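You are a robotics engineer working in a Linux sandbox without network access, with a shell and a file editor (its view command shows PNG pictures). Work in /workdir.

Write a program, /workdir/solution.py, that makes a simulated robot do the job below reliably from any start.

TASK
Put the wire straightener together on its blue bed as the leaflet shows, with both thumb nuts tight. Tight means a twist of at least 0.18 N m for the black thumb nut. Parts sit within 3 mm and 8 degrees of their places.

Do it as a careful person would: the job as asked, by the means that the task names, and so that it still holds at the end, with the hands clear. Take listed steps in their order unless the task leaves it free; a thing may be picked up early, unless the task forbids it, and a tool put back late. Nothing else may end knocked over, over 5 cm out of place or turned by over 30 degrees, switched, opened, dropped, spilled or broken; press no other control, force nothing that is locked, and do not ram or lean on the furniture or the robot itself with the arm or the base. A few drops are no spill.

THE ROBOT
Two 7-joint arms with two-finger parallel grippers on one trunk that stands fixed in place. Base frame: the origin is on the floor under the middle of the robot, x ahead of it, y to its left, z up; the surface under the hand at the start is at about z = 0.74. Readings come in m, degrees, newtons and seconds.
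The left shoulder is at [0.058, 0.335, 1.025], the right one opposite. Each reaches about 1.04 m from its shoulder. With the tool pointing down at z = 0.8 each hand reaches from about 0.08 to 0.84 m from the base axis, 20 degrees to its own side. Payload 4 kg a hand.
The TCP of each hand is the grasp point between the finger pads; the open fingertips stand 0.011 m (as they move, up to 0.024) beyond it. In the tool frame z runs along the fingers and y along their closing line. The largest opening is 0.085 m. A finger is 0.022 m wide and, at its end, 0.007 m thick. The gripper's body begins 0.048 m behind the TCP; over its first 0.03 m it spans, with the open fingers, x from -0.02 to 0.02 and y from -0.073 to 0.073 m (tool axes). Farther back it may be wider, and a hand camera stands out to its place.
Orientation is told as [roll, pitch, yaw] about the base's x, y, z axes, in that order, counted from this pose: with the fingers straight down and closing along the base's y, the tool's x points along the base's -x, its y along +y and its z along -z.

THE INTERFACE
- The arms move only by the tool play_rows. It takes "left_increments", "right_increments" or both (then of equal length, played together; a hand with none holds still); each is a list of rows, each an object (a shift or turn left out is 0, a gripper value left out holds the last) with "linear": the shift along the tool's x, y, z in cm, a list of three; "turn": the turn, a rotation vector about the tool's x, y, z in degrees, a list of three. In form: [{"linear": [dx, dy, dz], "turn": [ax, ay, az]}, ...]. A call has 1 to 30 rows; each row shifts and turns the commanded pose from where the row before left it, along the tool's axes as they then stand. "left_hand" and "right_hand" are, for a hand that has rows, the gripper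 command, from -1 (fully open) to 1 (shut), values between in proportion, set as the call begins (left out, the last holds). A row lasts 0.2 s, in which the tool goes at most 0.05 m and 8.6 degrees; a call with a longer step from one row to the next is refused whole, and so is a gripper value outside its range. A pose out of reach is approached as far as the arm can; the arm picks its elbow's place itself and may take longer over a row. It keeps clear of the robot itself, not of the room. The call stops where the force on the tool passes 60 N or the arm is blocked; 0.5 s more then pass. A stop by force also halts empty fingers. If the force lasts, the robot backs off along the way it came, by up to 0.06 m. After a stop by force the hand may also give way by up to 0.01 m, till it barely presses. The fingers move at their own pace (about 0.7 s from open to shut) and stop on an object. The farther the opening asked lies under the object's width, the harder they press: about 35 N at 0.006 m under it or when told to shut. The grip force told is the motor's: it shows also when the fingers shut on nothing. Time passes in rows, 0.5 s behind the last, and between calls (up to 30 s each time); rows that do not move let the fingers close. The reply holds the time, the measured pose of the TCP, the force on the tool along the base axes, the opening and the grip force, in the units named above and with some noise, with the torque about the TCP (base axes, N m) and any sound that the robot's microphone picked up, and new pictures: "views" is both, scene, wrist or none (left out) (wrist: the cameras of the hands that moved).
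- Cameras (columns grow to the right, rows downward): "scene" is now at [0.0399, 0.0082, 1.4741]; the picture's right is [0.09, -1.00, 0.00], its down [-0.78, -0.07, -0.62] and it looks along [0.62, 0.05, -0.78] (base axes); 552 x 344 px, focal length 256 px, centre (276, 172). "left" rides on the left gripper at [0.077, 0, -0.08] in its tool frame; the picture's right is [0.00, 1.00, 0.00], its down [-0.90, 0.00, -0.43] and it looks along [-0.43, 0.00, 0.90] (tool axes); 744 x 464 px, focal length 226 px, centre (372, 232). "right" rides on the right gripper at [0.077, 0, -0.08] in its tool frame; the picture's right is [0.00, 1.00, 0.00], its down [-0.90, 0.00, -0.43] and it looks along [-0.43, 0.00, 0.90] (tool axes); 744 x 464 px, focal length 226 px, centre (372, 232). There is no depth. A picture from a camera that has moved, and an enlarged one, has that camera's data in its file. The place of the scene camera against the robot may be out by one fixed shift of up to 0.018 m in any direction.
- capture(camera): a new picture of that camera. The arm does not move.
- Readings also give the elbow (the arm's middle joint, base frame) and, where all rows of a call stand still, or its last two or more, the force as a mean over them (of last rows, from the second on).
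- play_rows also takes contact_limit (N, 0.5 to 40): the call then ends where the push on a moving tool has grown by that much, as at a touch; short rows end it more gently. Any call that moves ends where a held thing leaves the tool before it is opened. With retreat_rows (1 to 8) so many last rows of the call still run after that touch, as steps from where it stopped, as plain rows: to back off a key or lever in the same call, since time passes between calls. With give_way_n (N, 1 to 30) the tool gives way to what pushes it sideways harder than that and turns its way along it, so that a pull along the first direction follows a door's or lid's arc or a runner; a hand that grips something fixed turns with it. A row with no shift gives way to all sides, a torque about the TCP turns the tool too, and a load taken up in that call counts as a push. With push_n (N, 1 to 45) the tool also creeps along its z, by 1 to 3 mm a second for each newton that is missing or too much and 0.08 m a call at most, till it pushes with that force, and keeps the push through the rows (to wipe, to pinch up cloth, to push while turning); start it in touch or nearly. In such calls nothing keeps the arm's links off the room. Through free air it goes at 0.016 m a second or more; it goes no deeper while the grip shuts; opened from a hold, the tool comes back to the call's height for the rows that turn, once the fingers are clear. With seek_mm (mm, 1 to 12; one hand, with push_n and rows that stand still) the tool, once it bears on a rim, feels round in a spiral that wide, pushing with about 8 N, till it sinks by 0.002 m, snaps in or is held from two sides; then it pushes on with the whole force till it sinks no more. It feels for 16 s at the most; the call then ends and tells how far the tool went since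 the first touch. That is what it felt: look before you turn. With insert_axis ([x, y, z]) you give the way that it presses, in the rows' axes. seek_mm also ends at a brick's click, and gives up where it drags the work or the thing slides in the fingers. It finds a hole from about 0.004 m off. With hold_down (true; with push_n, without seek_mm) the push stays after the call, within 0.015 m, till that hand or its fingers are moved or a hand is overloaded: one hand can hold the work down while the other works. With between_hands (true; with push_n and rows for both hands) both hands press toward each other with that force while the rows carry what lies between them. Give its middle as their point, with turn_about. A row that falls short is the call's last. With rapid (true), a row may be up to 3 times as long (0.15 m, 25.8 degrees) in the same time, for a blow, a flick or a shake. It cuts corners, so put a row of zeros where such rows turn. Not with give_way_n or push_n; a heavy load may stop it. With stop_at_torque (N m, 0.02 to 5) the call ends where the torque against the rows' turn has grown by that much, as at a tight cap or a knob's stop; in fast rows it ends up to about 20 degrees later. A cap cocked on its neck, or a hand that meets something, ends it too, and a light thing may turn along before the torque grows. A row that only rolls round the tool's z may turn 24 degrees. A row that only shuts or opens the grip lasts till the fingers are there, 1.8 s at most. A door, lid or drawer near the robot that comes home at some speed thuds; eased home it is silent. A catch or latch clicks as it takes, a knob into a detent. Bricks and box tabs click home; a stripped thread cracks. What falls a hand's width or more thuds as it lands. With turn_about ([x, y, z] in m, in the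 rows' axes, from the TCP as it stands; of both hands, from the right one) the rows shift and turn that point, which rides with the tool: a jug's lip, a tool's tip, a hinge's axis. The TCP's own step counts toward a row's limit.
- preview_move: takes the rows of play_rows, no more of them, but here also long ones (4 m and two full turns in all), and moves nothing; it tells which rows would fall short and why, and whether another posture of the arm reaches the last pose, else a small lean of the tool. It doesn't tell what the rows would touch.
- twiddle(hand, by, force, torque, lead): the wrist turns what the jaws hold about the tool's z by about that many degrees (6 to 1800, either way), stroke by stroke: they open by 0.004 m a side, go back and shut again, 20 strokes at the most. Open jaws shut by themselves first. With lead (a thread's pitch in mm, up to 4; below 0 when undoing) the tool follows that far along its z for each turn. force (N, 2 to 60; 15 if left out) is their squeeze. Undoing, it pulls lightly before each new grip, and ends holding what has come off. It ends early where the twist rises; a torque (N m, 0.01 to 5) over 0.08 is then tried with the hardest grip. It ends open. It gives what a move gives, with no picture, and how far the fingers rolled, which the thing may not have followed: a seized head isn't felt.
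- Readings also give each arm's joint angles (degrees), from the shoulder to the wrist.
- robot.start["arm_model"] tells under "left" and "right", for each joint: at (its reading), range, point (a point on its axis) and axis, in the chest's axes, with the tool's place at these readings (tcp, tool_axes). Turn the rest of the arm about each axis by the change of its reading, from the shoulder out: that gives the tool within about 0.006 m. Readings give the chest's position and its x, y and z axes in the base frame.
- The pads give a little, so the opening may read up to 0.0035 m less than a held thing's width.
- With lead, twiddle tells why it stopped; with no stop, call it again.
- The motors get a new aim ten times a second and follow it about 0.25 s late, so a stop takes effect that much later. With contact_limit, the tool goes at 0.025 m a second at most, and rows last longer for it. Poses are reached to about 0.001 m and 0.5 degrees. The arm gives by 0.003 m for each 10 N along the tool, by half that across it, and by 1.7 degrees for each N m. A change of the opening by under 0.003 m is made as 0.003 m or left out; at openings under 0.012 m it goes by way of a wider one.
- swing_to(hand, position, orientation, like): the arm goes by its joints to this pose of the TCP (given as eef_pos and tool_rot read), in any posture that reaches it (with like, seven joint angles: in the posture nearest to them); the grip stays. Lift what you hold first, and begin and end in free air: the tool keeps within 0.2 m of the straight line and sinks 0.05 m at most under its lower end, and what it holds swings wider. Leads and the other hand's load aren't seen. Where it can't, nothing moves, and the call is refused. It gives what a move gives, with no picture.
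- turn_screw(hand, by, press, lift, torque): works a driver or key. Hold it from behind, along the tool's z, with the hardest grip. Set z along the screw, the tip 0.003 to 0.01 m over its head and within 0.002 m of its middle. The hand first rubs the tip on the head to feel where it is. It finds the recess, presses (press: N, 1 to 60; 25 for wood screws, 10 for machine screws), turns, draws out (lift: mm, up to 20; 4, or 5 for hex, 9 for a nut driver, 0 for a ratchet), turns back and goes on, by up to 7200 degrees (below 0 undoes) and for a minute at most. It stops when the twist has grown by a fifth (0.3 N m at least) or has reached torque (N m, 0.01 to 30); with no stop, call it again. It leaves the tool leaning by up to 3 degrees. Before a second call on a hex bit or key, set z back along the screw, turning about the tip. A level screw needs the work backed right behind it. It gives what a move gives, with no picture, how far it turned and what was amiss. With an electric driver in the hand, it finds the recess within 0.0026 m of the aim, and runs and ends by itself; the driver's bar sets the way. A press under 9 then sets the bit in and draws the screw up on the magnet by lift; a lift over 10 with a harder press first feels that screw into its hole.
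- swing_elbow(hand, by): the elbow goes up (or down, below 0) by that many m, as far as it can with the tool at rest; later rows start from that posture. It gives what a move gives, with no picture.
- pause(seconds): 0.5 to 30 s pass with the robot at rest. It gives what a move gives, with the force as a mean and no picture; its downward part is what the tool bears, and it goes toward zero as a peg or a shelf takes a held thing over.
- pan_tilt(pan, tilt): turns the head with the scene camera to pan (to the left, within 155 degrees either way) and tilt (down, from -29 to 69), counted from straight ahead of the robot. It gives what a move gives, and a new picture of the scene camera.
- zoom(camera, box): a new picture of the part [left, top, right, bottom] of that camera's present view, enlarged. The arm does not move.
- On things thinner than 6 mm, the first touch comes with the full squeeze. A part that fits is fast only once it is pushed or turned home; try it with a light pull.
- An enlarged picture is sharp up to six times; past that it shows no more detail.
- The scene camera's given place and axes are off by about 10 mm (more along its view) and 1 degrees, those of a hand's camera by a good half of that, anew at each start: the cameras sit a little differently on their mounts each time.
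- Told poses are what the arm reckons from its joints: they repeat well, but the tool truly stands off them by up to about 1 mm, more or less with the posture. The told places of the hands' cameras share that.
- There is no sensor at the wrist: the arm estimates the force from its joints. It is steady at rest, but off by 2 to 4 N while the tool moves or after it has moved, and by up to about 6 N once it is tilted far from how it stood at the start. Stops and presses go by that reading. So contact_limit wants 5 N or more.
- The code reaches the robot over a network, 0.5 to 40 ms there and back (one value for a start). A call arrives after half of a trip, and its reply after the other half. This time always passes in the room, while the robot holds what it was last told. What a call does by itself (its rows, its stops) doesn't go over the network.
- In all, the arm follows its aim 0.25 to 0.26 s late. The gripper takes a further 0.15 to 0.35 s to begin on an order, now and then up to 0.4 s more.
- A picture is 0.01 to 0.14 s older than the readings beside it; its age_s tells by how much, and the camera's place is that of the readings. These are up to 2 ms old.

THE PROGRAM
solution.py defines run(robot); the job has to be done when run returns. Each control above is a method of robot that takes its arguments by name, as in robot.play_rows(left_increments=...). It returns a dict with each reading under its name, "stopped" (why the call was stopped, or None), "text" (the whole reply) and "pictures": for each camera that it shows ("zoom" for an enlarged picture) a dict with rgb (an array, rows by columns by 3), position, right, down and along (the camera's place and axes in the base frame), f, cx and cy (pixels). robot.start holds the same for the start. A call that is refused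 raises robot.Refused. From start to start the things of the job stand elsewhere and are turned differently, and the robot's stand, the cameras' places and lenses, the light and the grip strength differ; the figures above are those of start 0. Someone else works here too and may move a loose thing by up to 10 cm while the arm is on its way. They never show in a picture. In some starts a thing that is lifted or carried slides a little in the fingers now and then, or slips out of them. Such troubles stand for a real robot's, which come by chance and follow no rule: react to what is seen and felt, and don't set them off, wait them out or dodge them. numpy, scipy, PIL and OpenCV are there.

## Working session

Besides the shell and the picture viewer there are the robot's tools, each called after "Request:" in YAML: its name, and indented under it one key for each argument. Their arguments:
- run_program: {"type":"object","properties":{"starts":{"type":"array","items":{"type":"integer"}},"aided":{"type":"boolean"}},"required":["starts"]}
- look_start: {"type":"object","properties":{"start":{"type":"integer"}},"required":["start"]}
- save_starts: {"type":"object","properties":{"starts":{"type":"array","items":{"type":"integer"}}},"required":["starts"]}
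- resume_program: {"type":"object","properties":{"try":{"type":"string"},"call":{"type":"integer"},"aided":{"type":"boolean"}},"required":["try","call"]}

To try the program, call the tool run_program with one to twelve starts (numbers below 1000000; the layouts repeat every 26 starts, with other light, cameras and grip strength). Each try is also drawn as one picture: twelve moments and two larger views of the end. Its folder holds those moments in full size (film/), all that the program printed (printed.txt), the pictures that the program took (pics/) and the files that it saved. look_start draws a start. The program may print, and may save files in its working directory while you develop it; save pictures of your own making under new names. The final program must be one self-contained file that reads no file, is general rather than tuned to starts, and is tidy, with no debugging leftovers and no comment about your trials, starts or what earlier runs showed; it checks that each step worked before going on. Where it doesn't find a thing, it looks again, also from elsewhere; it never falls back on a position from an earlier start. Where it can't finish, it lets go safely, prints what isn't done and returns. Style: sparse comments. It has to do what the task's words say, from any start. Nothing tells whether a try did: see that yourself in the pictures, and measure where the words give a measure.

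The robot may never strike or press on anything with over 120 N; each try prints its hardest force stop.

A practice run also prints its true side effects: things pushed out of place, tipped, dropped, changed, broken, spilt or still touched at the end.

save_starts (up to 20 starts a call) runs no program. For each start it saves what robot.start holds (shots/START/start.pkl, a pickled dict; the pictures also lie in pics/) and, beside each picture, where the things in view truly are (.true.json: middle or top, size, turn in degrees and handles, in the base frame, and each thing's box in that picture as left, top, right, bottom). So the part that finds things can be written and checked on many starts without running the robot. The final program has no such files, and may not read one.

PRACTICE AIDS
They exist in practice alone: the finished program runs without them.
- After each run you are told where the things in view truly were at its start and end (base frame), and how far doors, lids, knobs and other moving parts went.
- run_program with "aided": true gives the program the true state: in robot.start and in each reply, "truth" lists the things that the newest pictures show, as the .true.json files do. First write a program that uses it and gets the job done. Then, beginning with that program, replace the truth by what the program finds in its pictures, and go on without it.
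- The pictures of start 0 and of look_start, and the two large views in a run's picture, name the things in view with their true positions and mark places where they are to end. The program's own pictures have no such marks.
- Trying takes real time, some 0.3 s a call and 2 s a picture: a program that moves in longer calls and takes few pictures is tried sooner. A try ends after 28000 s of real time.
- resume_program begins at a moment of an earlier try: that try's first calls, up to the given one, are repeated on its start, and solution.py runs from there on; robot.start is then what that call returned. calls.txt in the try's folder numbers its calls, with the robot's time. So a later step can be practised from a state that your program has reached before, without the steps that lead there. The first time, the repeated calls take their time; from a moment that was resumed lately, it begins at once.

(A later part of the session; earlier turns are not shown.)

```bash
cd /workdir && cat src/f_find.py
```

```text
# ---------------------------------------------------------------- finding the parts

TABLE = 0.74
TALLEST_PART = 0.03
COUNTS = {"block": 2, "bar": 1, "spacer": 3, "roller": 5, "guide": 2, "plate": 1, "nut": 2}
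HUES = {"block": "grey", "roller": "grey", "guide": "grey", "nut": "grey", "spacer": "brass", "plate": "yellow", "bar": "red"}
# The directions that can point up when a part lies flat.
UPS = {"block": (EZ, EX, -EX, EY, -EY), "bar": (EZ, EX, EY), "guide": (EZ, -EZ, EX, EY), "plate": (EZ,),
       "spacer": (EZ, EX), "roller": (EZ, EX), "nut": (EZ, -EZ, EX)}
FINE = (2.5, 1.5, 1, 0.7, 0.4)
TWINS = {"block": (EZ, 5), "guide": (EY, 15), "nut": (EY, 9.8)}


@functools.lru_cache(6)
def colours(shot, board, bed):
    """Which pixels differ from the table, board or bed behind them, and each pixel's tint against the board's."""
    free, on_board, on_top, on_bed = (shot.silhouette([thing]) > 0
                                      for thing in (shot.gripper, board, Thing("top", board.at), bed))
    free, pixel, tint = ~free, shot.ground_pixel(board.at[2, 3]), shot.tint
    foreign, wood = free & ~(widened(on_bed, 2) & widened(~on_bed, 2)), np.array([0.45, 0, 4.7])
    warm, dull = tint[..., 0], free & (tint[..., 1] < 0.28)
    table = warm[dull & ~on_board]
    for region, bare, tolerance, usual in (
            (on_bed, warm < 0, (0.33, 0.12), (-0.85, 0, 0)),
            (on_board & ~on_top, dull, (0.16, 0.09), None),
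            (~on_board, warm > (np.percentile(table, 85) - 0.15 if table.size else 0), (0.09, 0.06), (-0.14, 0.05, 0.42)),
            (on_top & ~on_bed, dull, (0.13, 0.07), (0, 0, 0))):
        bare = bare & dull & region
        if bare.sum() < 50:
            continue
        middle = np.median(tint[bare][::5], 0)
        if usual and bare.mean() > 0.15 or region is on_bed:
            wood = middle - usual
        small = cv2.resize((tint - middle) * bare[..., None], tuple(shot.size // 6), interpolation=cv2.INTER_AREA)
        drift = cv2.medianBlur(np.clip(small * 100 + 128, 0, 255).astype(np.uint8), min(int(0.01 / pixel), 60) * 2 + 1)
        off = tint - middle - (cv2.resize(drift, tuple(shot.size)) - np.float32(128)) / 100
        odd = ((off[..., :2] / tolerance) ** 2).sum(2) + (off[..., 2] / np.where(off[..., 2] > 0, 0.45, 0.9)) ** 2 > 1
        foreign &= odd | ~widened(region, 2 * MM / pixel)
    return foreign, tint - np.float32(wood)


def hues(tint):
    warm, green, _ = np.moveaxis(tint, -1, 0)
    return {"red": green < -0.2, "grey": (warm < -0.08) & (np.abs(green) < 0.2),
            "brass": (warm > 0.15) & (green > 0.08) & (green <= 0.32), "yellow": (warm > 0.15) & (green > 0.32)}


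def looks_like(kind, tint):
    hue, bright = hues(tint), tint[..., 2]
    golden = hue["brass"] | hue["yellow"]
    return {"bar": hue["red"], "spacer": golden, "plate": golden, "guide": hue["grey"] & (bright > 0.1),
            "nut": hue["grey"] & (bright < 0.25) | golden}.get(kind, hue["grey"])


@functools.cache
def orientations(kind, tumbled):
    """Distinct rotations of a part: flat on any of its faces, or else at any slant."""
    gap = 3 * MM / SHAPES[kind].radius
    if tumbled:
        pool, gap = Rotation.random(9000, random_state=1).as_matrix(), max(1.3 * gap, 14 * DEG)
    else:
        pool = np.array([rot(EZ * yaw * DEG) @ align(up, EZ) for up in UPS[kind] for yaw in range(360)])
    return distinct(kind, pool, gap)


def distinct(kind, pool, gap):
    kept = []
    while len(pool):
        kept.append(pool[0])
        same = (pool[0] @ symmetries(kind)[:, :3, :3]).reshape(-1, 9)
        pool = pool[(pool.reshape(-1, 9) @ same.T).max(1) < 1 + 2 * np.cos(gap)]
    return kept


def placings(shots, kind, spot, tumbled):
    """A part in each of its rotations, at the place near a spot where it fits the pictures best, with how well."""
    grain, span = (2.2 if kind == "plate" else 0.9) * MM, 19 if len(shots) > 1 else 13
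    steps = np.arange(-span, span + 1) * grain
    places = spot + np.stack(np.meshgrid(steps, steps, steps if len(shots) > 1 else 0), -1).reshape(-1, 3)
    maps = [EdgeMap(shot, spot, grain, 1.3 * span * grain) for shot in shots]
    indices = [edges.index(spot, places) for edges in maps]
    for rotation in orientations(kind, tumbled):
        thing = Thing(kind, pose(spot - rotation @ SHAPES[kind].middle, rotation), tumbled=tumbled)
        votes = sum(edges.votes(thing).take(index) for edges, index in zip(maps, indices))
        thing.at = shifted(thing.at, places[votes.argmax()] - spot)
        yield votes.max(), thing


def twin(thing):
    """The part the other way round, where little but its pin, hole or boss tells the two apart."""
    axis, pivot = TWINS[thing.kind]
    other = copy.copy(thing)
    other.at = thing.at @ about(pose(), EZ * pivot * MM, rot(axis * np.pi))
    return other


def telling_score(thing, rival, shots, others):
    """How well the pictures show those edges of a thing that its rival lacks."""
    scores = [np.zeros(0)]
    for shot in shots:
        local, score = edge_scores(thing, shot, others)
        apart = shot.project(apply(thing.at, local))[:, None] - shot.outline(rival, others)[1]
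        scores.append(score[np.linalg.norm(apart, axis=2).min(1, initial=1e3) * shot.pixel_size(thing.centre) > MM])
    scores = np.concatenate(scores)
    return scores.sum() / (len(scores) + 4)


def evidence(thing, shots, others):
    """How much the pictures speak for a part being this way round (-1 to 1)."""
    if thing.kind not in TWINS:
        return 1.0
    return telling_score(thing, twin(thing), shots, others) - telling_score(twin(thing), thing, shots, others)


def weigh_twin(thing, shots, others):
    """Adds to the evidence for which way round a part is, and turns it round if that says so."""
    thing.certainty += evidence(thing, shots, others)
    if thing.kind in TWINS and thing.certainty + 0.025 * (thing.at[2, 2] - twin(thing).at[2, 2]) < 0:
        thing.at, thing.certainty = twin(thing).at, -thing.certainty


def levelled(thing):
    """Spins a round part's frame so that its y axis is level."""
    if thing.kind in ROUND and abs(thing.at[2, 2]) < 0.999:
        thing.at = thing.at @ pose(rotation=rot(EZ * np.arctan2(thing.at[2, 1], thing.at[2, 0])))
    return thing


def rests_along(thing, shot, footing):
    """The places on the line of sight where a thing would rest on something."""
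    shifts = np.arange(-30, 30, 0.25) * MM
    poses = np.array([shifted(thing.at, shift * unit(thing.centre - shot.eye)) for shift in shifts])
    depths = footing.sunk(poses, thing.shape.points, -2)
    level = np.flatnonzero((depths[:-1] <= 0) & (depths[1:] > 0) & (np.diff(depths) < MM))
    return poses[level if len(level) else [np.abs(depths).argmin()]]


class Bench:
    """All that is known of the table and the things on it."""

    def __init__(self):
        self.ground = np.full(MAP_SIZE, TABLE + 0.09, np.float32)
        self.bed = self.board = None
        self.loose, self.seats = [], {}

    @property
    def fitted(self):
        return list(self.seats.values())

    @property
    def things(self):
        return [thing for thing in (self.board, self.bed, *self.loose, *self.fitted) if thing]

    def missing(self, kind):
        return COUNTS[kind] - sum(thing.kind == kind for thing in self.things)

    def lacking(self):
        return [kind for kind in COUNTS if self.missing(kind) > 0]

    def terrain(self, without=None):
        return Terrain(self.ground, [thing for thing in self.things if thing is not without])

    def skyline(self):
        """The terrain to travel over, which allows for a part standing anywhere and for a missing one on the bed."""
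        floor = self.board.at[2, 3] + TALLEST_PART if self.board else 0
        heap = [Thing("heap", shifted(self.bed.at, 0.055 * EZ))] if self.bed and self.lacking() else []
        return Terrain(np.maximum(self.ground, np.float32(floor)), self.things + heap)

    def footing(self):
        """What a loose part can lie on."""
        plates = [thing for thing in self.loose if thing.kind == "plate"]
        return Terrain(np.full_like(self.ground, self.board.hull[:, 2].min()), [self.board, self.bed, *self.fitted, *plates])

    def over_bed(self, point, margin=0.005):
        return (np.abs(apply(inv(self.bed.at), point)[:2]) < BED_SIZE[:2] * MM / 2 + margin).all()

    def astray(self, spot):
        return self.board.shape.distance(apply(inv(self.board.at), [spot]))[0]

    def colours(self, shot):
        return colours(shot, self.board, self.bed)

    def unexplained(self, shot):
        """The pixels that no known thing accounts for. On a known thing, those in the hue of a missing part."""
        left, tint = self.colours(shot)
        hue, known = hues(tint), [Thing("pins", self.bed.at), *self.loose, *self.fitted]
        wanted = {HUES[kind] for kind in self.lacking()}
        for own in hue:
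            covered = shot.silhouette(thing for thing in known if HUES.get(thing.kind, "grey") == own)
            covered = widened(covered, 2.5 * MM / shot.ground_pixel(self.board.at[2, 3]))
            left = left & (~covered | np.any([hue[other] for other in wanted - {own}], 0))
        return left

    def promising(self, shot):
        """The unexplained pixels that have the colour of a missing part."""
        return self.unexplained(shot) & np.any([looks_like(kind, self.colours(shot)[1]) for kind in self.lacking()], 0)

    def spots(self, shot):
        """The middles and radii of the patches that nothing accounts for, the likeliest parts first."""
        level, table = self.board.at[2, 3], self.ground.min()
        pixel, footing = shot.ground_pixel(level), self.footing()
        behind = shot.on_level(np.dstack(np.indices(shot.size[::-1])[::-1]), table)
        mound = (Terrain(self.ground).height(behind) > table + MM) & (shot.silhouette([self.board]) == 0)
        mask = opened(self.unexplained(shot) & ~mound, 2.5 * MM / pixel)
        _, labels, stats, middles = cv2.connectedComponentsWithStats(mask.astype(np.uint8))
        fitting, found = np.bincount(labels[self.promising(shot)], minlength=len(stats)), []
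        for (_, _, width, height, area), middle, count in zip(stats[1:], middles[1:], fitting[1:]):
            if count < 0.25 * area:
                continue
            line = np.linspace(shot.on_level(middle, level + 0.07), shot.on_level(middle, table), 60)
            spot = line[np.argmax(line[:, 2] < footing.height(line, -7) + 8 * MM)]
            astray = self.astray(spot)
            area, radius = area * (pixel / MM) ** 2, max(width, height) * pixel / 2
            if area > 50 and radius < 0.13 and astray < 0.25:
                found.append((min(area / 250, 1) - max(astray, 0.03) / 0.1, spot, radius))
        return [entry[1:] for entry in leading(found, 20)]

    def clashes(self, thing):
        """Whether a pose would put a part inside something else."""
        points = apply(thing.at, thing.shape.points)
        return any(other.shape.distance(apply(inv(other.at), points)).min() < -3 * MM
                   or other.kind == thing.kind and np.linalg.norm(other.centre - thing.centre) < 5 * MM
                   for other in self.things)

    def merit(self, thing, shots):
        """How well a pose explains the pictures: edges in place, the right colour within, and none of it around."""
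        shares = []
        for shot in shots:
            pixel, (foreign, tint) = shot.pixel_size(thing.centre), self.colours(shot)
            right, novel = looks_like(thing.kind, tint) & foreign, self.unexplained(shot)
            body, hidden = shot.silhouette([thing]) > 0, shot.silhouette([shot.gripper]) > 0
            rim = widened(body, 5 * MM / pixel) & ~widened(body, 1.5 * MM / pixel) & ~hidden
            inside, fresh, outside = (mask[area].sum() / (area.sum() + 1) for mask, area in (
                (right, body & ~hidden), (right & novel, body & ~hidden), (right & novel, rim)))
            framed = np.clip(2 * shot.frames(apply(thing.at, thing.shape.points)).mean() - 0.5, 0, 1)
            shares.append(framed * np.sqrt(inside) * min(0.6 + 2 * fresh, 1) * (1 - outside))
        return agreement(thing, shots, self.things) * np.mean(shares)

    def ranged(self, spot, shots):
        """Moves a spot along the first picture's line of sight to where the others show it too."""
        shifts = np.arange(-40, 41, 2) * MM
        line, hits = spot + np.outer(shifts, unit(spot - shots[0].eye)), -2 * np.abs(shifts)
        for shot in shots[1:]:
            side = int(0.025 / shot.pixel_size(spot)) | 1
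            dense = cv2.blur(cv2.blur(np.float32(self.promising(shot)), (side, side)), (side, side))
            hits += cv2.remap(dense, np.float32([shot.project(line)]), None, cv2.INTER_LINEAR)[0]
        return line[hits.argmax()]

    def fits(self, kind, shots, spot, tumbled):
        """The best poses of a kind of small part near a spot."""
        footing, others, tilt = self.footing(), self.things, 12 if tumbled else 0.1
        for _, rough in leading(placings(shots, kind, spot, tumbled), 24 if tumbled else 6):
            refine(rough, shots, (8, 8, 8, tilt, tilt, 12), others, (2, 1.5, 1))
            for at in [rough.at] if tumbled else rests_along(rough, shots[0], footing):
                thing = Thing(kind, at, tumbled=tumbled)
                yield refine(thing, shots, (4, 4, 4 if tumbled else 0.1, tilt, tilt, 8), others, FINE), thing

    def plate_fits(self, kind, shots, spot, tumbled):
        """The best poses of the plate, which is first drawn to the outline of its colour."""
        stencils, tilt = [copy.copy(shot) for shot in shots], 12 if tumbled else 0.1
        for stencil, shot in zip(stencils, shots):
            yellow = np.float32(looks_like(kind, self.colours(shot)[1]))
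            stencil.tone = cv2.GaussianBlur(np.dstack([yellow] * 3), (0, 0), 1)
        for _, thing in leading(placings(stencils[:1], kind, spot, False), 6):
            refine(thing, stencils, (30, 30, 30, tilt, tilt, 12), (), (25, 18, 12, 8, 5, 3, 2))
            thing.tumbled = tumbled
            yield refine(thing, shots, (4, 4, 4, tilt, tilt, 8), self.things, FINE), thing

    def recognise(self, shots, spot, kinds, tumbled=False):
        """The part that best explains a spot in the pictures, with its merit."""
        first = shots[0]
        close = first.silhouette([Thing("roller", pose(spot - SHAPES["roller"].middle))]) > 0
        tints = self.colours(first)[1][close & self.unexplained(first)]
        kinds = [kind for kind in kinds if looks_like(kind, tints).sum() > 0.25 * len(tints) + 20]
        found = [fit for kind in kinds
                 for fit in (self.plate_fits if kind == "plate" else self.fits)(kind, shots, spot, tumbled)]
        possible = [thing for _, thing in leading(found, 30) if not self.clashes(thing)]
        merit, thing = best_of((self.merit(thing, shots), thing) for thing in possible[:10])
        if thing:
            weigh_twin(thing, shots, self.things)
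        return merit, thing and levelled(thing)

    def refit(self, thing, shot):
        """Corrects a loose part's pose from a close picture; tells whether the part is there."""
        self.loose.remove(thing)
        EdgeMap(shot, thing.centre, 0.7 * MM, 6 * MM).slide(thing, self.things)
        slack = (2, 2, 1.5, 4, 4, 4) if thing.tumbled else (3, 3, 2 if thing.kind == "plate" else 0.1, 0.1, 0.1, 6)
        refine(thing, [shot], slack, self.things)
        weigh_twin(thing, [shot], self.things)
        merit = self.merit(thing, [shot])
        log("refit", thing.kind, round(merit, 2), round(thing.certainty, 2))
        if merit > 0.3:
            self.loose.append(levelled(thing))
        return merit > 0.3

    def forget_absent(self, shot):
        foreign, hidden = self.colours(shot)[0], widened(shot.silhouette([shot.gripper]), 5)
        for thing in list(self.loose):
            body = shot.silhouette([thing]) > 0
            in_view = shot.frames(thing.hull).all() and angle(thing.centre - shot.eye, -EZ) < 45 * DEG
            if in_view and not hidden[body].any() and foreign[body].mean() < 0.2:
                self.loose.remove(thing)

    def accounts_for(self, spot):
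        return any(thing.shape.distance(apply(inv(thing.at), [spot]))[0] < 5 * MM for thing in self.loose + self.fitted)

    def free_spots(self, kind):
        """Level places with room round them, in front of the bed where both hands reach."""
        heights, spots = self.terrain().layers[0][::4, ::4], []
        step = cv2.morphologyEx(heights, cv2.MORPH_GRADIENT, disc(1)) > MM
        space = cv2.distanceTransform((~step).astype(np.uint8), cv2.DIST_L2, 5) * 4 * MM - SHAPES[kind].radius
        grid = np.dstack([*(MAP_CORNER[:, None, None] + np.indices(heights.shape) * 4 * MM), heights])
        score = np.minimum(space, 0.05) / 0.02 - (np.linalg.norm(grid[..., :2] - (0.46, 0), axis=2) / 0.12) ** 2
        score[(space < 0.015) | (heights > self.board.at[2, 3] + MM) | (grid[..., 0] < 0.34)] = -np.inf
        for _ in range(3):
            spots.append(grid.reshape(-1, 3)[score.argmax()])
            score[np.linalg.norm(grid - spots[-1], axis=2) < 0.12] = -np.inf
        return spots
```

```bash
cd /workdir && cat src/h_scout.py
```

```text
# ---------------------------------------------------------------- looking round

# Where wide pictures are taken: places across the board and along it, from its middle.
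ON_BOARD, ROUND_BOARD = ((0,), (0, 0.3, -0.3)), ((-0.25, 0.1), (-0.5, -0.17, 0.17, 0.5))


class Trouble(Exception):
    pass


def around(point, radius):
    return point + radius * np.array(list(itertools.product((-1, 1), (-1, 1), (-0.3, 0.3))))


def overhead(tools, rays):
    """Prefers sight lines straight down, with the camera on the robot's side of the hand."""
    return (angle(rays, -EZ) / (15 * DEG)) ** 2 + 5 * tools[:, 0, 0]


def afresh(shots, target):
    """Rates sight lines by how much they add to the pictures at hand."""
    def wish(tools, rays):
        alike = sum(np.exp(-(angle(rays, target - shot.eye) / (35 * DEG)) ** 2) for shot in shots)
        return 5 * alike + (angle(rays, -EZ) / (50 * DEG)) ** 4
    return wish


def telling(shots, thing):
    """Rates sight lines on a part: fresh ones, and for a guide those that meet its drilled face."""
    def wish(tools, rays):
        return afresh(shots, thing.centre)(tools, rays) - 6 * (thing.kind == "guide") * np.abs(rays @ thing.at[:3, 1])
    return wish


class Scout(Bench):
    """Moves the hand cameras about to learn where things are."""

    def __init__(self, robot):
        super().__init__()
        readings = dict(robot.start)
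        self.arms = [Arm(robot, name, readings) for name in HANDS]
        self.parked, self.datum = set(), None

    def park(self, arm):
        if arm not in self.parked:
            self.parked.add(arm)
            goal = pose(arm.shoulder + (0.33, 0.17 * arm.side, -0.03), aimed(-EZ, 80 * DEG * arm.side))
            arm.follow(arm.route(goal, self.skyline()))
            if arm.tangled and arm.is_at(goal, 0.05):
                log("  UNTANGLE", arm.name, arm.read("joint angles"))
                with contextlib.suppress(arm.robot.Refused):
                    arm.call("swing_to", hand=arm.name, position=goal[:3, 3].tolist(), like=arm.home,
                             orientation=[0, 0, 80 * arm.side])
                log("  ->", arm.read("joint angles"))

    def go(self, arm, goal, load=None, tolerance=5 * MM):
        """Takes a hand to a pose, with the other one out of the way; tells whether it arrived."""
        for other in self.arms:
            if other is not arm or arm.tangled and load is None:
                self.park(other)
        self.parked.discard(arm)
        for _ in range(2):
            if arm.follow(arm.route(goal, self.skyline(), load)): break
            log("  GO", arm.name, arm.readings["stopped"], (arm.tool - goal)[:3, 3] / MM, turn_between(arm.tool, goal) / DEG, arm.read("joint angles"))
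            if arm.readings["stopped"] and load is not None:
                break
        return arm.is_at(goal, tolerance)

    def face(self, target, distance, wish, arms=None):
        """Brings a camera to where it sees the target; gives its arm."""
        terrain = self.skyline()
        options = [(*arm.vantage(target, distance, terrain, wish), arm) for arm in arms or self.arms]
        cost, tool, arm = min(options, key=lambda option: option[0] + 0.5 * (option[2] in self.parked))
        if cost == np.inf:
            return None
        self.go(arm, tool)
        return arm

    def find_bed(self, arm):
        """Finds the bed, and gives the picture that shows it."""
        level = TABLE + (BOARD_SIZE[2] + BED_SIZE[2]) * MM
        for x, y in itertools.product((0.64, 0.52, 0.72), (0, 0.15, -0.15)):
            if self.face(np.array([x, y, level]), 0.35, overhead, [arm]):
                shot = arm.snap()
                score, bed = sight_bed(shot, level)
                if score > 0.4:
                    self.move_bed(bed.at)
                    return shot
        raise Trouble("the bed is not to be seen")

    def move_bed(self, at):
        self.bed = self.bed or Thing("bed", at)
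        for thing in self.fitted:
            thing.at = at @ inv(self.bed.at) @ thing.at
        self.bed.at = at

    def circle_bed(self, arm):
        """Looks at the bed from several sides; gives the shots with their matches on it."""
        shots, sightings = [], []

        def wish(tools, rays):
            turned = sum(np.exp(-(turn_between(tools, shot.tool) / (60 * DEG)) ** 2) for shot in shots)
            return 3 * turned + 0.5 * afresh(shots, self.bed.centre)(tools, rays)

        while len(sightings) < 6 and len(shots) < 14 and self.face(self.bed.centre, 0.25, wish, [arm]):
            shots.append(arm.snap(apply(self.bed.at, self.bed.shape.hull * (1.3, 1.15, 1))))
            score, bed = lock_bed(shots[-1], self.bed.at)
            if score > 0.45:
                sightings.append((shots[-1], matches(bed, shots[-1], (), 0.4 * MM)))
        if len(sightings) < 4:
            raise Trouble(f"the {arm.name} camera does not show the bed well enough")
        return sightings

    def calibrate(self):
        """Learns how the cameras sit on the hands, such that both see the bed at one height."""
        rounds, beds = {}, []
        for arm in self.arms[::-1]:
            rounds[arm] = self.circle_bed(arm)
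            beds.append(calibrate(arm, rounds[arm], self.bed.at))
            self.move_bed(beds[-1])
            log("cal", arm.name, self.bed.at[:3, 3] / MM, arm.mount[:3, 3] / MM)
        self.datum = nudged(beds[0], twist_between(*beds) / 2)
        self.move_bed(self.datum)
        for arm in self.arms:
            b = calibrate(arm, rounds[arm], self.datum, 0.01)
            log("cal", arm.name, b[:3, 3] / MM, arm.mount[:3, 3] / MM)

    def map_table(self, shots):
        heading = rot(EZ * np.arctan2(self.bed.at[1, 0], self.bed.at[0, 0]))
        self.board = Thing("board", pose(self.bed.at[:3, 3] - EZ * BED_SIZE[2] * MM, heading))
        refine(self.board, shots, (30, 30, 0.01, 0.001, 0.001, 2), reaches=(25, 15, 8, 4, 2, 1))
        self.ground = map_ground(shots, self.board)

    def overlook(self, target):
        arm = self.face(target, 0.38, overhead)
        if arm and arm.opening < 80:
            arm.grip(FULL_OPENING)
        return arm and arm.snap()

    def scan(self, wide):
        """Takes stock of the parts that lie flat in a wide picture; gives the spots that it has looked at."""
        self.forget_absent(wide)
        tried, shots = [], []
        while self.lacking() and len(tried) < 24:
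            fresh = [(spot, radius) for spot, radius in self.spots(wide) if angle(spot - wide.eye, -EZ) < 42 * DEG
                     and all(np.linalg.norm(spot - old) > 8 * MM for old, _ in tried)]
            if not fresh:
                break
            spot, radius = fresh[0]
            tried.append(fresh[0])
            if not self.over_bed(spot):
                framing = [shot for shot in shots if shot.frames(around(spot, radius + 0.012)).all()]
                shots = framing or [wide.arm.snap(around(spot, radius + 0.025))]
                merit, thing = self.recognise(shots[:1], spot, self.lacking())
                log("  spot", spot / MM // 1, thing and thing.kind, round(merit, 2), thing and round(thing.certainty, 2))
                if merit > 0.45:
                    self.loose.append(thing)
        return tried

    def study(self, spot, radius, patience=1):
        """Looks at a doubtful spot closely and from several sides, for a part that may lie at a slant."""
        shots, blanks, arms = [], [], None
        while self.lacking() and len(shots) < 3 and len(blanks) < patience:
            if not (arm := self.face(spot, 0.2, afresh(shots + blanks, spot), arms)):
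                return
            arms, shot = [arm], arm.snap(around(spot, radius + 0.035))
            if shots:
                shots.append(shot)
                spot = self.ranged(spot, shots) if len(shots) == 2 else spot
                flat, slanted = (self.recognise(shots, spot, self.lacking(), tumbled) for tumbled in (False, True))
                merit, thing = best_of([(1.05 * flat[0], flat[1]), slanted])
                log("  study", len(shots), spot / MM // 1, flat[1] and flat[1].kind, flat[0], slanted[1] and slanted[1].kind, slanted[0], thing and angle(thing.at[:3, 2], EZ) / DEG)
                if merit > (0.55 if len(shots) < 3 else 0.3):
                    return self.loose.append(thing)
                if merit < 0.12:
                    return
                spot = thing.centre
            elif near := [entry for entry in self.spots(shot) if np.linalg.norm(entry[0] - spot) < radius + 0.015]:
                (spot, radius), shots = near[0], [shot]
            else:
                log("  blank", spot / MM // 1)
                blanks.append(shot)

    def resolve(self, doubts, near, studied):
        """Studies the doubtful spots, the likeliest first, for as long as parts are missing."""
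        def unlikelihood(doubt):
            return self.astray(doubt[0]) / 0.05 + np.linalg.norm(doubt[0] - near) / 0.3 - min(doubt[1], 0.015) / 0.01

        for spot, radius in sorted(doubts, key=unlikelihood):
            if not self.accounts_for(spot) and all(np.linalg.norm(spot - old) > 0.015 for old in studied):
                studied.append(spot)
                self.study(spot, radius)

    def stations(self, across, along):
        return [apply(self.board.at, (x, y, 0)) for x in across for y in along]

    def sweep(self, stations, near, studied):
        doubts = []
        for station in sorted(stations, key=lambda station: np.linalg.norm(station - near)):
            if self.lacking() and (wide := self.overlook(station)):
                doubts += self.scan(wide)
        self.resolve(doubts, near, studied)

    def search(self, near):
        """Looks for missing parts: first near a place, then all over the board, then on the table round it."""
        near, studied = np.r_[near[:2], self.board.at[2, 3]], []
        if wide := self.overlook(near):
            self.resolve([doubt for doubt in self.scan(wide) if np.linalg.norm(doubt[0] - near) < 0.2], near, studied)
        if self.over_bed(near, 0.02):
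            self.study(near + 0.04 * EZ, 0.05, 3)
        self.sweep(self.stations(*ON_BOARD), near, studied)
        self.sweep(self.stations(*ROUND_BOARD), near, studied)

    def survey(self):
        self.map_table([self.find_bed(self.arms[1])])
        self.calibrate()
        wides, doubts, studied = [], [], []
        for station in self.stations(*ON_BOARD):
            if wide := self.overlook(station):
                wides.append(wide)
                self.map_table(wides)
                doubts += self.scan(wide)
        self.resolve(doubts, self.bed.centre, studied)
        self.sweep(self.stations(*ROUND_BOARD), self.bed.centre, studied)
        for plate in (thing for thing in self.loose if thing.kind == "plate"):
            supports = [Thing("support", plate.at @ pose((0, y, 0))) for y in (-0.055, 0.055)]
            self.ground = Terrain(self.ground, supports).layers[0]
```

```bash
cd /workdir && cat src/i_job.py
```

```text
# ---------------------------------------------------------------- the job

# Each seat on the bed, in the leaflet's order, and how far above it the part first meets its pin or walls (mm).
Step = collections.namedtuple("Step", "kind place entry")
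STEPS = [
    *(Step("block", (-22.6, y, 0), 5) for y in (-25, 25)),
    Step("bar", (-45.2, 0, 0), 10),
    *(Step("spacer", (x, y, 0), 26) for x, y in PINS),
    *(Step("roller", (x, y, 10), 16) for x, y in PINS),
    *(Step("roller", (-16.4, y, 10), 16) for y in (-25, 25)),
    *(Step("guide", (0, y, 0), 9) for y in (-110, 110)),
    Step("plate", (0, 0, POST_TOP), 16),
    *(Step("nut", (x, y, 37.5), 5) for x, y in POSTS),
]
PLATE_TOP, THREAD_PITCH = POST_TOP + 6, 1.0
SNUG, FIRM = 0.3, 0.42  # N m


class Load:
    """A part in the fingers, with its pose in the tool frame."""

    def __init__(self, hold, thing, held):
        self.arm, self.width, self.gap, self.thing, self.held = hold.arm, hold.width, hold.gap, thing, held

    @property
    def present(self):
        return self.arm.holds(self.width)

    def tool_for(self, at):
        return at @ inv(self.held)

    def measure(self, shot, others):
        """Finds how the part sits between the fingers; tells whether it could be made out.

        One picture says little about a part's depth or a thin part's swing, so these change only on good evidence.
        """
        def moved():
            return np.linalg.norm(thing.centre - apply(expected, thing.shape.middle)) / MM

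        thing, axes, expected = self.thing, shot.tool[:3, :3], shot.tool @ self.held
        thing.at, give = expected, 0.2 if self.width < 13 and not thing.tumbled else 3
        score = refine(thing, [shot], (1.5, 0.5, 0.1, 2, give, 2), others, axes=axes)
        if score < 0.6 or moved() > 1.8:
            pinch = apply(shot.tool, EZ * (finger_tip(self.width) - 4) * MM)
            tries = [(score + (0.12 if moved() <= 1.8 else -0.03), thing.at)]
            for sink, swing in itertools.product((0, 2, 4, 7, 10), (0, -8, 8, -18, 18, -30, 30)):
                thing.at = shifted(about(expected, pinch, rot(axes[:, 1] * swing * DEG)), -EZ * sink * MM)
                fit = refine(thing, [shot], (1.5, 0.5, 3, 2, 8, 2), others, axes=axes)
                tries.append((fit - moved() / 100 - turn_between(thing.at, expected) / (300 * DEG), thing.at))
            log("  SLID?", score, tries[0][0], best_of(tries[1:])[0])
            thing.at = best_of(tries)[1]
            score = agreement(thing, [shot], others)
        log("  in hand", round(score, 2), (thing.centre - apply(expected, thing.shape.middle)) @ axes / MM, rotvec(thing.at @ inv(expected)) @ axes / DEG)
        if score > 0.3:
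            self.held = inv(shot.tool) @ thing.at
        return score > 0.3


class Job(Scout):
    def __init__(self, robot):
        super().__init__(robot)
        self.load, self.tight = None, set()

    def missing(self, kind):
        return super().missing(kind) - bool(self.load and self.load.thing.kind == kind)

    def seat(self, step):
        return self.bed.at @ pose(np.array(step.place) * MM)

    def candidates(self, step):
        """The loose parts for a seat: first any that lies on the bed, then those on the seat's side."""
        for attempt in range(3):
            parts = sorted((thing for thing in self.loose if thing.kind == step.kind), key=lambda thing: thing.centre[1])
            if parts:
                rank = sum(other.kind == step.kind and other not in self.seats
                           and self.seat(other)[1, 3] < self.seat(step)[1, 3] for other in STEPS)
                return sorted(parts, key=lambda thing: (not self.over_bed(thing.centre), abs(parts.index(thing) - rank)))
            if attempt == 1:
                self.loose = []
            if attempt < 2:
                self.search(self.bed.centre)
        raise Trouble(f"no {step.kind} is to be found")

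    def look_again(self, thing):
        """Finds a part anew that isn't as it was thought to be."""
        if thing in self.loose:
            self.loose.remove(thing)
        self.study(thing.centre, thing.shape.radius)
        self.search(thing.centre)

    def read_hole(self, guide):
        """Looks at a guide's drilled face, to tell which end is its top."""
        shots = []
        while abs(guide.certainty) < 0.2 and len(shots) < 2 and (arm := self.face(guide.centre, 0.18, telling(shots, guide))):
            shots.append(arm.snap(around(guide.centre, 0.04)))
            if not self.refit(guide, shots[-1]):
                return self.look_again(guide)
        guide.certainty = max(guide.certainty, 0.2)

    def take(self, thing, hold):
        """Picks a part up, unless things turn out not to be as thought."""
        arm, way, grip = hold.arm, approach(hold.tool), inv(thing.at) @ hold.tool
        if not self.go(arm, shifted(hold.tool, -0.05 * way), tolerance=0.02):
            return
        arm.grip(hold.width + 26)
        if not self.refit(thing, arm.snap(around(thing.centre, thing.shape.radius + 0.015))):
            return self.look_again(thing)
        if thing.kind == "guide" and thing.certainty < 0.2:
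            return
        tools = thing.at @ symmetries(thing.kind) @ grip
        tool = tools[turn_between(tools, hold.tool).argmin()]
        (gap,), _ = room_for(tool[None], hold.width, self.terrain(thing), 0.5)
        log("  shift", (tool - hold.tool)[:3, 3] / MM, turn_between(tool, hold.tool) / DEG, "gap", gap)
        if not gap or turn_between(tool, hold.tool) > 8 * DEG or arm.strain(tool[None])[0] == np.inf:
            return

        arm.grip(hold.width + 2 * gap)
        fingers = apply(tool, gripper_skin(hold.width)[0])
        above = shifted(tool, -way * np.clip(thing.hull[:, 2].max() - fingers[:, 2].min() + 3 * MM, 5 * MM, 0.04))
        if arm.move(above, 0.01, contact_limit=10):
            arm.move(tool, 0.004, contact_limit=10)
        self.loose.remove(thing)
        miss = (inv(arm.tool) @ tool)[:3, 3]
        if np.linalg.norm(miss) < 2.5 * MM:
            arm.grip(0)
            log("  shut", miss / MM, arm.opening, hold.width, arm.read("contact_force"), arm.read("grasp_force"))
            if arm.holds(hold.width):
                self.load = Load(hold._replace(gap=gap), thing, shifted(inv(grip), miss * (1, 0, 1)))
                return
            arm.grip(hold.width + 2 * gap)
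        log("  MISSED", miss / MM, arm.readings["stopped"])
        arm.move(shifted(tool, -0.05 * way))
        self.look_again(thing)

    def carry(self, at):
        """Brings the held part to a pose; tells whether it got there."""
        load = self.load
        points = apply(load.held, np.vstack([load.thing.shape.hull, load.thing.shape.points]))
        return self.go(load.arm, load.tool_for(at), points) and load.present

    def let_go(self):
        load, self.load = self.load, None
        load.arm.grip(load.width + 2 * load.gap)
        load.arm.move(shifted(load.arm.aim, -0.045 * approach(load.arm.aim)), 0.012)

    def lose(self):
        """Looks for the part that has slipped from the fingers."""
        arm, self.load = self.load.arm, None
        log("  LOST", arm.tool[:3, 3] / MM)
        arm.grip(30)
        self.search(arm.tool[:3, 3])

    def free_places(self):
        """Poses on free spots in which the held part can be set down, the best first."""
        load, kind = self.load, self.load.thing.kind
        rests = np.array([at for spot in self.free_spots(kind) for at in lying(kind, UPS[kind], spot)])
        rests = (rests[:, None] @ symmetries(kind)[::2 if kind in ROUND else 1]).reshape(-1, 4, 4)
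        lifts = np.repeat([0, 3, 6, 12], len(rests))
        places = np.tile(rests, (4, 1, 1))
        places[:, 2, 3] += lifts * MM
        tools = places @ inv(load.held)
        cost = load.arm.strain(tools) + lifts + (angle(tools[:, :3, 2], -EZ) / (30 * DEG)) ** 2
        cost += 0.2 * turn_between(tools, load.arm.tool) + 3 * np.linalg.norm((tools - load.arm.tool)[:, :3, 3], axis=1)
        some = np.isfinite(cost)
        cost[some] += np.minimum(room_for(tools[some], load.width, self.terrain())[1], 50)
        return places[cost.argsort()]

    def set_down(self, at=None):
        """Puts the held part down on the board or the table, and looks how it came to lie."""
        load, arm, thing = self.load, self.load.arm, self.load.thing
        for attempt in range(4):
            if not load.present:
                return self.lose()
            if attempt or at is None:
                at = self.free_places()[attempt]
            if self.carry(shifted(at, 0.012 * EZ)):
                load.measure(arm.snap(around(at[:3, 3], thing.shape.radius + 0.02)), self.things)
                if room_for(load.tool_for(at)[None], load.width, self.terrain(), -1)[0][0]:
                    break
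        arm.move(shifted(load.tool_for(at), -0.5 * MM * EZ), 0.002, contact_limit=6)
        log("  down", (arm.tool @ load.held - at)[:3, 3] / MM, arm.readings["stopped"] and arm.readings["stopped"][:30])
        self.let_go()
        thing.at, thing.tumbled = at, False
        self.loose.append(thing)
        if not self.refit(thing, arm.snap(around(thing.centre, thing.shape.radius + 0.02))):
            self.look_again(thing)

    def track_bed(self, shot, others):
        """Finds the bed's place as this picture shows it; tells whether the bed is there."""
        bed, others = Thing("bed", self.datum), [*self.fitted, *others]
        score = refine(bed, [shot], (1, 1, 0.05, 0.02, 0.02, 0.3), others, FINE)
        log("  bed", round(score, 2), (bed.at - self.datum)[:3, 3] / MM)
        self.move_bed(bed.at if score > 0.35 else self.datum)
        return score > 0.35

    def lower(self, goal, entry):
        """Lets the held part down to a tool pose, feeling for the way in if it catches; tells whether it's in."""
        def short():
            return (arm.tool - goal)[2, 3] / MM

        arm = self.load.arm
        arm.move(shifted(goal, EZ * (entry + 3) * MM))
        arm.move(shifted(goal, -EZ * (3 if self.load.thing.kind == "nut" else 1) * MM), 0.003, contact_limit=8)
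        log("  short", (arm.tool - goal)[:3, 3] / MM, arm.read("contact_force"), "gap", self.load.gap, arm.readings["stopped"] and arm.readings["stopped"][20:60])
        if 2.5 < short() < entry + 4 and self.load.present:
            arm.play([{}] * 3, push_n=10, seek_mm=2.5, insert_axis=(-arm.tool[2, :3]).tolist())
            log("  SEEK", (arm.tool - goal)[:3, 3] / MM, arm.read("contact_force"), arm.readings["stopped"] and arm.readings["stopped"][20:60])
        return short() < max(2.5, entry - 10)

    def insert(self, step, move):
        """Brings the held part to its seat and checks it there."""
        load, arm, thing = self.load, self.load.arm, self.load.thing
        play = 1.4 * MM * (step.kind == "block")  # a block goes in behind its stop and is then pushed up to it
        place = shifted(inv(self.bed.at) @ move.at, -EX * play)
        entry = step.entry + step.place[2] - (apply(place, thing.shape.middle) - thing.shape.middle)[2] / MM
        for _ in range(3):
            arrived = self.carry(shifted(self.bed.at @ place, EZ * (entry + 5) * MM))
            shot = arrived and arm.snap(around(self.seat(step)[:3, 3] + EZ * step.entry * MM, thing.shape.radius + 0.03))
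            if not load.present and np.linalg.norm((arm.tool - move.put.tool)[:2, 3]) < 0.015:
                log("  LOST at seat")
                return self.release(step)
            if not arrived:
                return self.set_down()
            measured = load.measure(shot, self.things)
            if not self.track_bed(shot, [thing]):
                self.set_down()
                self.find_bed(arm)
                return self.calibrate()
            goal = load.tool_for(self.bed.at @ place)
            (gap,), _ = room_for(goal[None], load.width, self.terrain(), -0.5)
            if not (measured and gap and arm.strain(goal[None])[0] < np.inf):
                log("  NO ROOM", measured, gap)
                return self.set_down()
            load.gap = gap
            if self.lower(goal, entry) or not load.present:
                if play and load.present:
                    arm.move(shifted(arm.aim, self.bed.at[:3, 0] * 1.5 * play))
                return self.release(step)
            log("  BLOCKED")
        self.set_down()
        self.review()

    def release(self, step):
        arm = self.load.arm
        self.let_go()
        if not self.seated(step, arm):
            self.search(self.seat(step)[:3, 3])
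            self.review()

    def is_home(self, step, off):
        """Whether a part that is off its seat by this pose counts as fitted. A block must leave room for the bar."""
        x, y, z = off[:3, 3] / MM
        in_the_way = step.kind == "block" and STEPS[2] not in self.seats and x < -1.2
        return np.hypot(x, y) < 2.2 and z < 1.5 + 2.5 * (step.kind == "nut") and angle(off[:3, 2], EZ) < 5 * DEG and not in_the_way

    def seated(self, step, arm):
        """Looks whether a part sits the right way round on its seat, from up to three sides, and takes note of it."""
        thing, shots, found = Thing(step.kind, self.seat(step)), [], 0
        self.seats.pop(step, None)
        while arm and len(shots) < 3:
            shots.append(arm.snap(around(thing.centre, thing.shape.radius + 0.03)))
            self.track_bed(shots[-1], [thing])
            trials = [Thing(step.kind, self.seat(step)) for _ in range(2)]
            EdgeMap(shots[-1], thing.centre, 0.7 * MM, 8 * MM).slide(trials[1], self.things)
            slack = (1, 1, 1.5 if step.kind == "nut" else 0.3, 1, 1, 2)
            score, trial = best_of((refine(t, shots[-1:], slack, self.things, (1.2, 0.7, 0.4)), t) for t in trials)
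            off = inv(self.seat(step)) @ trial.at
            if score > 0.55 and self.is_home(step, off):
                found, thing.at = found + 1, trial.at
                thing.certainty += evidence(trial, shots[-1:], self.things)
            log("  seated", step.kind, round(score, 2), round(thing.certainty, 2), off[:3, 3] / MM, rotvec(off) / DEG)
            if found and abs(thing.certainty) > 0.15:
                break
            arm = len(shots) < 3 and self.face(thing.centre, 0.18, telling(shots, thing))
        if thing.certainty > (0.15 if found < 2 else -0.15):
            self.seats[step] = thing
        return step in self.seats

    def review(self):
        """Checks the fitted parts that nothing covers or holds; gives the steps that have come undone."""
        undone = []
        for index, step in enumerate(STEPS[:-3]):
            if step in self.seats:
                centre, later = self.seats[step].centre, [self.seats[s] for s in STEPS[index + 1:] if s in self.seats]
                if not any(other.hides(centre[None], centre + EZ)[0] for other in later + self.loose):
                    arm = self.face(centre, 0.2, telling([], self.seats[step]))
                    if arm and not self.seated(step, arm):
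                        undone.append(step)
        log("  REVIEW", [step.kind for step in undone])
        return undone

    def choose(self, step, whim):
        """The next part to move and its move. A part of another kind that lies on the bed is cleared away first."""
        strays = [thing for thing in self.loose if thing.kind != step.kind and self.over_bed(thing.centre)]
        for thing in strays or self.candidates(step):
            if thing.kind == "guide" and thing.certainty < 0.2:
                self.read_hole(thing)
                if thing not in self.loose:
                    return None, None
            spots = self.free_spots(thing.kind)
            goal = resting(thing.kind, self.bed.at[:3, :3], spots[0]) if strays else self.seat(step)
            move = plan(self.arms, thing, goal, self.terrain(thing), spots, whim)
            log(thing.kind, step.place, "t", self.arms[0].readings["time"], "at", thing.centre / MM // 1, move.pick.arm.name, "cost", move.cost, move.final, "lean", angle(move.pick.tool[:3, 2], -EZ) // DEG, angle(move.put.tool[:3, 2], -EZ) // DEG)
            if move.cost < np.inf:
                return thing, move._replace(final=move.final and not strays)
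            if self.over_bed(thing.centre):
                break
        return thing, None

    def advance(self, step, whim):
        """Makes one move toward getting a part onto its seat."""
        thing, move = self.choose(step, whim)
        if move:
            self.take(thing, move.pick)
        elif thing:
            self.jostle(thing, whim)
            self.look_again(thing)
        if self.load and move.final:
            self.insert(step, move)
        elif self.load:
            self.set_down(move.at)

    def jostle(self, thing, whim):
        """Pushes a part that no grip can get at a little way."""
        chance = np.random.default_rng(round(100 * whim))
        cost, arm, stroke = min(pushes(self.arms, thing, self.terrain(thing)), default=(np.inf, None, None),
                                key=lambda push: push[0] + whim * chance.random())
        log("  JOSTLE", cost, arm and arm.name, arm and stroke[0, :3, 3] / MM, arm and stroke[-1, :3, 3] / MM)
        if cost < np.inf and self.go(arm, shifted(stroke[0], 0.04 * EZ)):
            arm.grip(0)
            if arm.move(stroke[0], 0.004, contact_limit=8):
                arm.move(stroke[-1], 0.004, contact_limit=8)
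            log("  pushed", arm.tool[:3, 3] / MM, arm.readings["stopped"])
            arm.move(shifted(arm.aim, 0.04 * EZ))

    def nut_height(self, step, arm):
        """Measures from the side how far a nut stands above the plate (mm); gives None if it isn't on its stud."""
        nut, shots = self.seats.pop(step), []
        while arm:
            shots.append(arm.snap(around(nut.centre, 0.05)))
            self.track_bed(shots[-1], [nut])
            trials = [Thing("nut", self.bed.at @ pose(np.array([*step.place[:2], PLATE_TOP + z]) * MM)) for z in range(10)]
            slack = (0.15, 0.15, 1, 0.3, 0.3, 1)
            score, trial = best_of((refine(t, shots[-1:], slack, self.things, (1, 0.6, 0.4)), t) for t in trials)
            log("  nut height", score, (inv(self.bed.at) @ trial.at)[2, 3] / MM - PLATE_TOP)
            if score > 0.45:
                self.seats[step] = trial
                return (inv(self.bed.at) @ trial.at)[2, 3] / MM - PLATE_TOP
            arm = len(shots) < 4 and self.face(nut.centre, 0.18, afresh(shots, nut.centre))
        return None

    def tighten(self, step):
        """Screws a nut down till it turns no more and is seen to sit on the plate."""
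        def tools():
            stud = apply(self.bed.at, np.array([*step.place[:2], 0]) * MM)
            spot = (*stud[:2], self.seats[step].at[2, 3] + (7 + finger_tip(26)) * MM)
            return np.array([pose(spot, aimed(rot(EY * -lean * DEG) @ -EZ, spin * DEG))
                             for lean in (0, 3, 6) for spin in range(0, 360, 10)])

        costs = np.array([arm.strain(tools()) + (arm.posture(tools())[2] / (90 * DEG)) ** 2 for arm in self.arms])
        costs += (angle(tools()[:, :3, 2], -EZ) / DEG) ** 2
        side, choice = np.unravel_index(costs.argmin(), costs.shape)
        arm, firm = self.arms[side], False
        log("tighten", arm.name, costs.min(), arm.readings["time"])
        for _ in range(7):
            self.go(arm, shifted(tools()[choice], 0.02 * EZ))
            arm.grip(40)
            height = self.nut_height(step, arm)
            if height is None:
                return
            if firm and height < 1.5:
                return self.tight.add(step)
            if not self.go(arm, shifted(tools()[choice], 0.02 * EZ)):
                return
            if not arm.move(tools()[choice], 0.004, contact_limit=10):
                log("  NOT THERE", (arm.tool - tools()[choice])[:3, 3] / MM)
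            elif firm:  # it has bound before reaching the plate
                log("  UNDO")
                arm.call("twiddle", hand=arm.name, by=-360, lead=-THREAD_PITCH, force=40)
                firm = False
            else:
                reply = arm.call("twiddle", hand=arm.name, by=1800, lead=THREAD_PITCH, torque=SNUG)
                log("  twiddle", reply["stopped"], reply["fingers rolled"], reply["strokes"], (arm.tool - tools()[choice])[:3, 3] / MM, arm.read("contact_force"), arm.roll / DEG, reply.get("heard"), reply["time"])
                firm = "twist" in (reply["stopped"] or "") or height < 0.5
                if firm:
                    reply = arm.call("twiddle", hand=arm.name, by=300, torque=FIRM)
                    log("  firm", reply["stopped"], reply["fingers rolled"], reply["strokes"], reply.get("heard"), reply["time"])
            arm.grip(40)
            arm.move(shifted(arm.aim, 0.02 * EZ))

    def pending(self, steps):
        return [step for step in steps if step not in self.seats or step.kind == "nut" and step not in self.tight]

    def assemble(self):
        self.survey()
        log("survey", self.arms[0].readings["time"], self.lacking())
        attempts = collections.Counter()
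        for stage in (STEPS[:-3], STEPS):
            while steps := self.pending(stage) or self.review():
                step = steps[0]
                attempts[step] += 1
                if attempts[step] > 20:
                    raise Trouble(f"a {step.kind} could not be fitted")
                if step in self.seats:
                    self.tighten(step)
                else:
                    self.advance(step, 0.7 * max(attempts[step] - 3, 0))

    def withdraw(self):
        if self.load:
            self.set_down()
        for arm in self.arms:
            self.park(arm)


def run(robot):
    job = Job(robot)
    try:
        job.assemble()
    except (Trouble, robot.Refused) as trouble:
        print("Stopped:", trouble)
        print("Not fitted:", ", ".join(step.kind for step in STEPS if step not in job.seats) or "none")
        print("Nuts not tight:", len(POSTS) - len(job.tight))
    job.withdraw()
    log("END", job.arms[0].readings["time"])
```

```bash
cd /workdir && cat dropbuild.sh resbuild.sh; ls dev; cat dev/dump.py; cat /tmp/py; cat /tmp/v5.py; ls runs/025_start11 | head -30; ls runs/025_start11/pics | tail -5
```

```text
#!/bin/bash
cd /workdir; sed "s/@SEED@/$1/; s/@DROPS@/$2/" dev/t_drop.py > /tmp/t_drop.py; ./build.sh /tmp/t_drop.py
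#!/bin/bash
# RUN DUMP SEED DROPS
cd /workdir; sed "s/@SEED@/$3/; s/@DROPS@/$4/" dev/t_drop.py > /tmp/t_drop.py
sed "s/@RUN@/$1/; s/@DUMP@/$2/; s/@START@/${1##*start}/" dev/t_resume.py >> /tmp/t_drop.py; ./build.sh /tmp/t_drop.py
ba.py
ba5.npy
base0.py
bed.pk
chroma.py
data.py
dump.py
e1.py
e10.py
e11.py
e12.py
e2.py
e3.py
e4.py
e5.py
e6.py
e7.py
e8.py
e9.py
fitlib.py
lg.sh
mL.npy
mbed.py
mgrip.py
mont.py
mparts.py
off.py
ortho.py
t_data.py
t_drop.py
t_elbow.py
t_look.py
t_mech.py
t_resume.py
t_seek.py
t_servo.py
t_survey.py
t_torque.py
t_torque2.py
util.py
xsec.py
from off import *
KIND={'slide block':'block','white wire guide':'guide','brass spacer':'spacer','grooved roller':'roller','red setting bar':'bar','yellow keeper plate':'plate','black thumb nut':'nut'}
def mk(d):
    t=Thing(d[0],d[1],tumbled=d[2]); t.certainty=d[3]; return t
def load(f,cls=None):
    d=pickle.load(open(f,'rb'))
    B=Bench(); B.bed=Thing('bed',d['bed']); B.board=Thing('board',d['board']); B.ground[:]=B.board.hull[:,2].min()
    B.loose=[mk(t) for t in d['loose']]; B.seats={STEPS[i]:mk(t) for i,t in d['seats']}
    shots=[]
    for e in d.get('shots',()):
        s=shot_of(e,fake_arm(e)); s.truth=e['truth']; shots.append(s)
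    return B,shots,d
#!/bin/bash
PYTHONPATH=/workdir/dev:$PYTHONPATH exec python3 "$@"
from dump import *
st=pickle.load(open('/workdir/shots/11/start.pkl','rb'))
J=Job(types.SimpleNamespace(start=st))
for a in J.arms: print(np.array(a.posture(a.tool[None])).ravel()/DEG, a.read('joint angles'))
f=sorted(glob.glob('/workdir/runs/024_start11/d*_jostle.pk'))[0]; print(f)
B,_,d=load(f); t=B.loose[d['thing']]
for c,a,s in sorted(pushes(J.arms,t,B.terrain(t)),key=lambda p:p[0])[:12]: print(round(c,2),a.name,(s[0,:3,3]/MM).round(),(s[-1,:3,3]/MM).round(),round(spin_of(s[0])/DEG))
print(d['readings']['time'])
calls.txt
d001_jostle.pk
d002_spots.pk
d003_study.pk
d004_jostle.pk
d005_spots.pk
d006_study.pk
d007_jostle.pk
d008_spots.pk
d009_study.pk
d010_jostle.pk
d011_spots.pk
d012_study.pk
d013_jostle.pk
d014_spots.pk
d015_study.pk
d016_jostle.pk
d017_spots.pk
d018_study.pk
d019_jostle.pk
d020_spots.pk
d021_study.pk
d022_jostle.pk
d023_spots.pk
d024_study.pk
d025_jostle.pk
d026_spots.pk
d027_study.pk
d028_jostle.pk
d029_spots.pk
692_zoom.png
694_zoom.json
694_zoom.png
696_left.json
696_left.png
```

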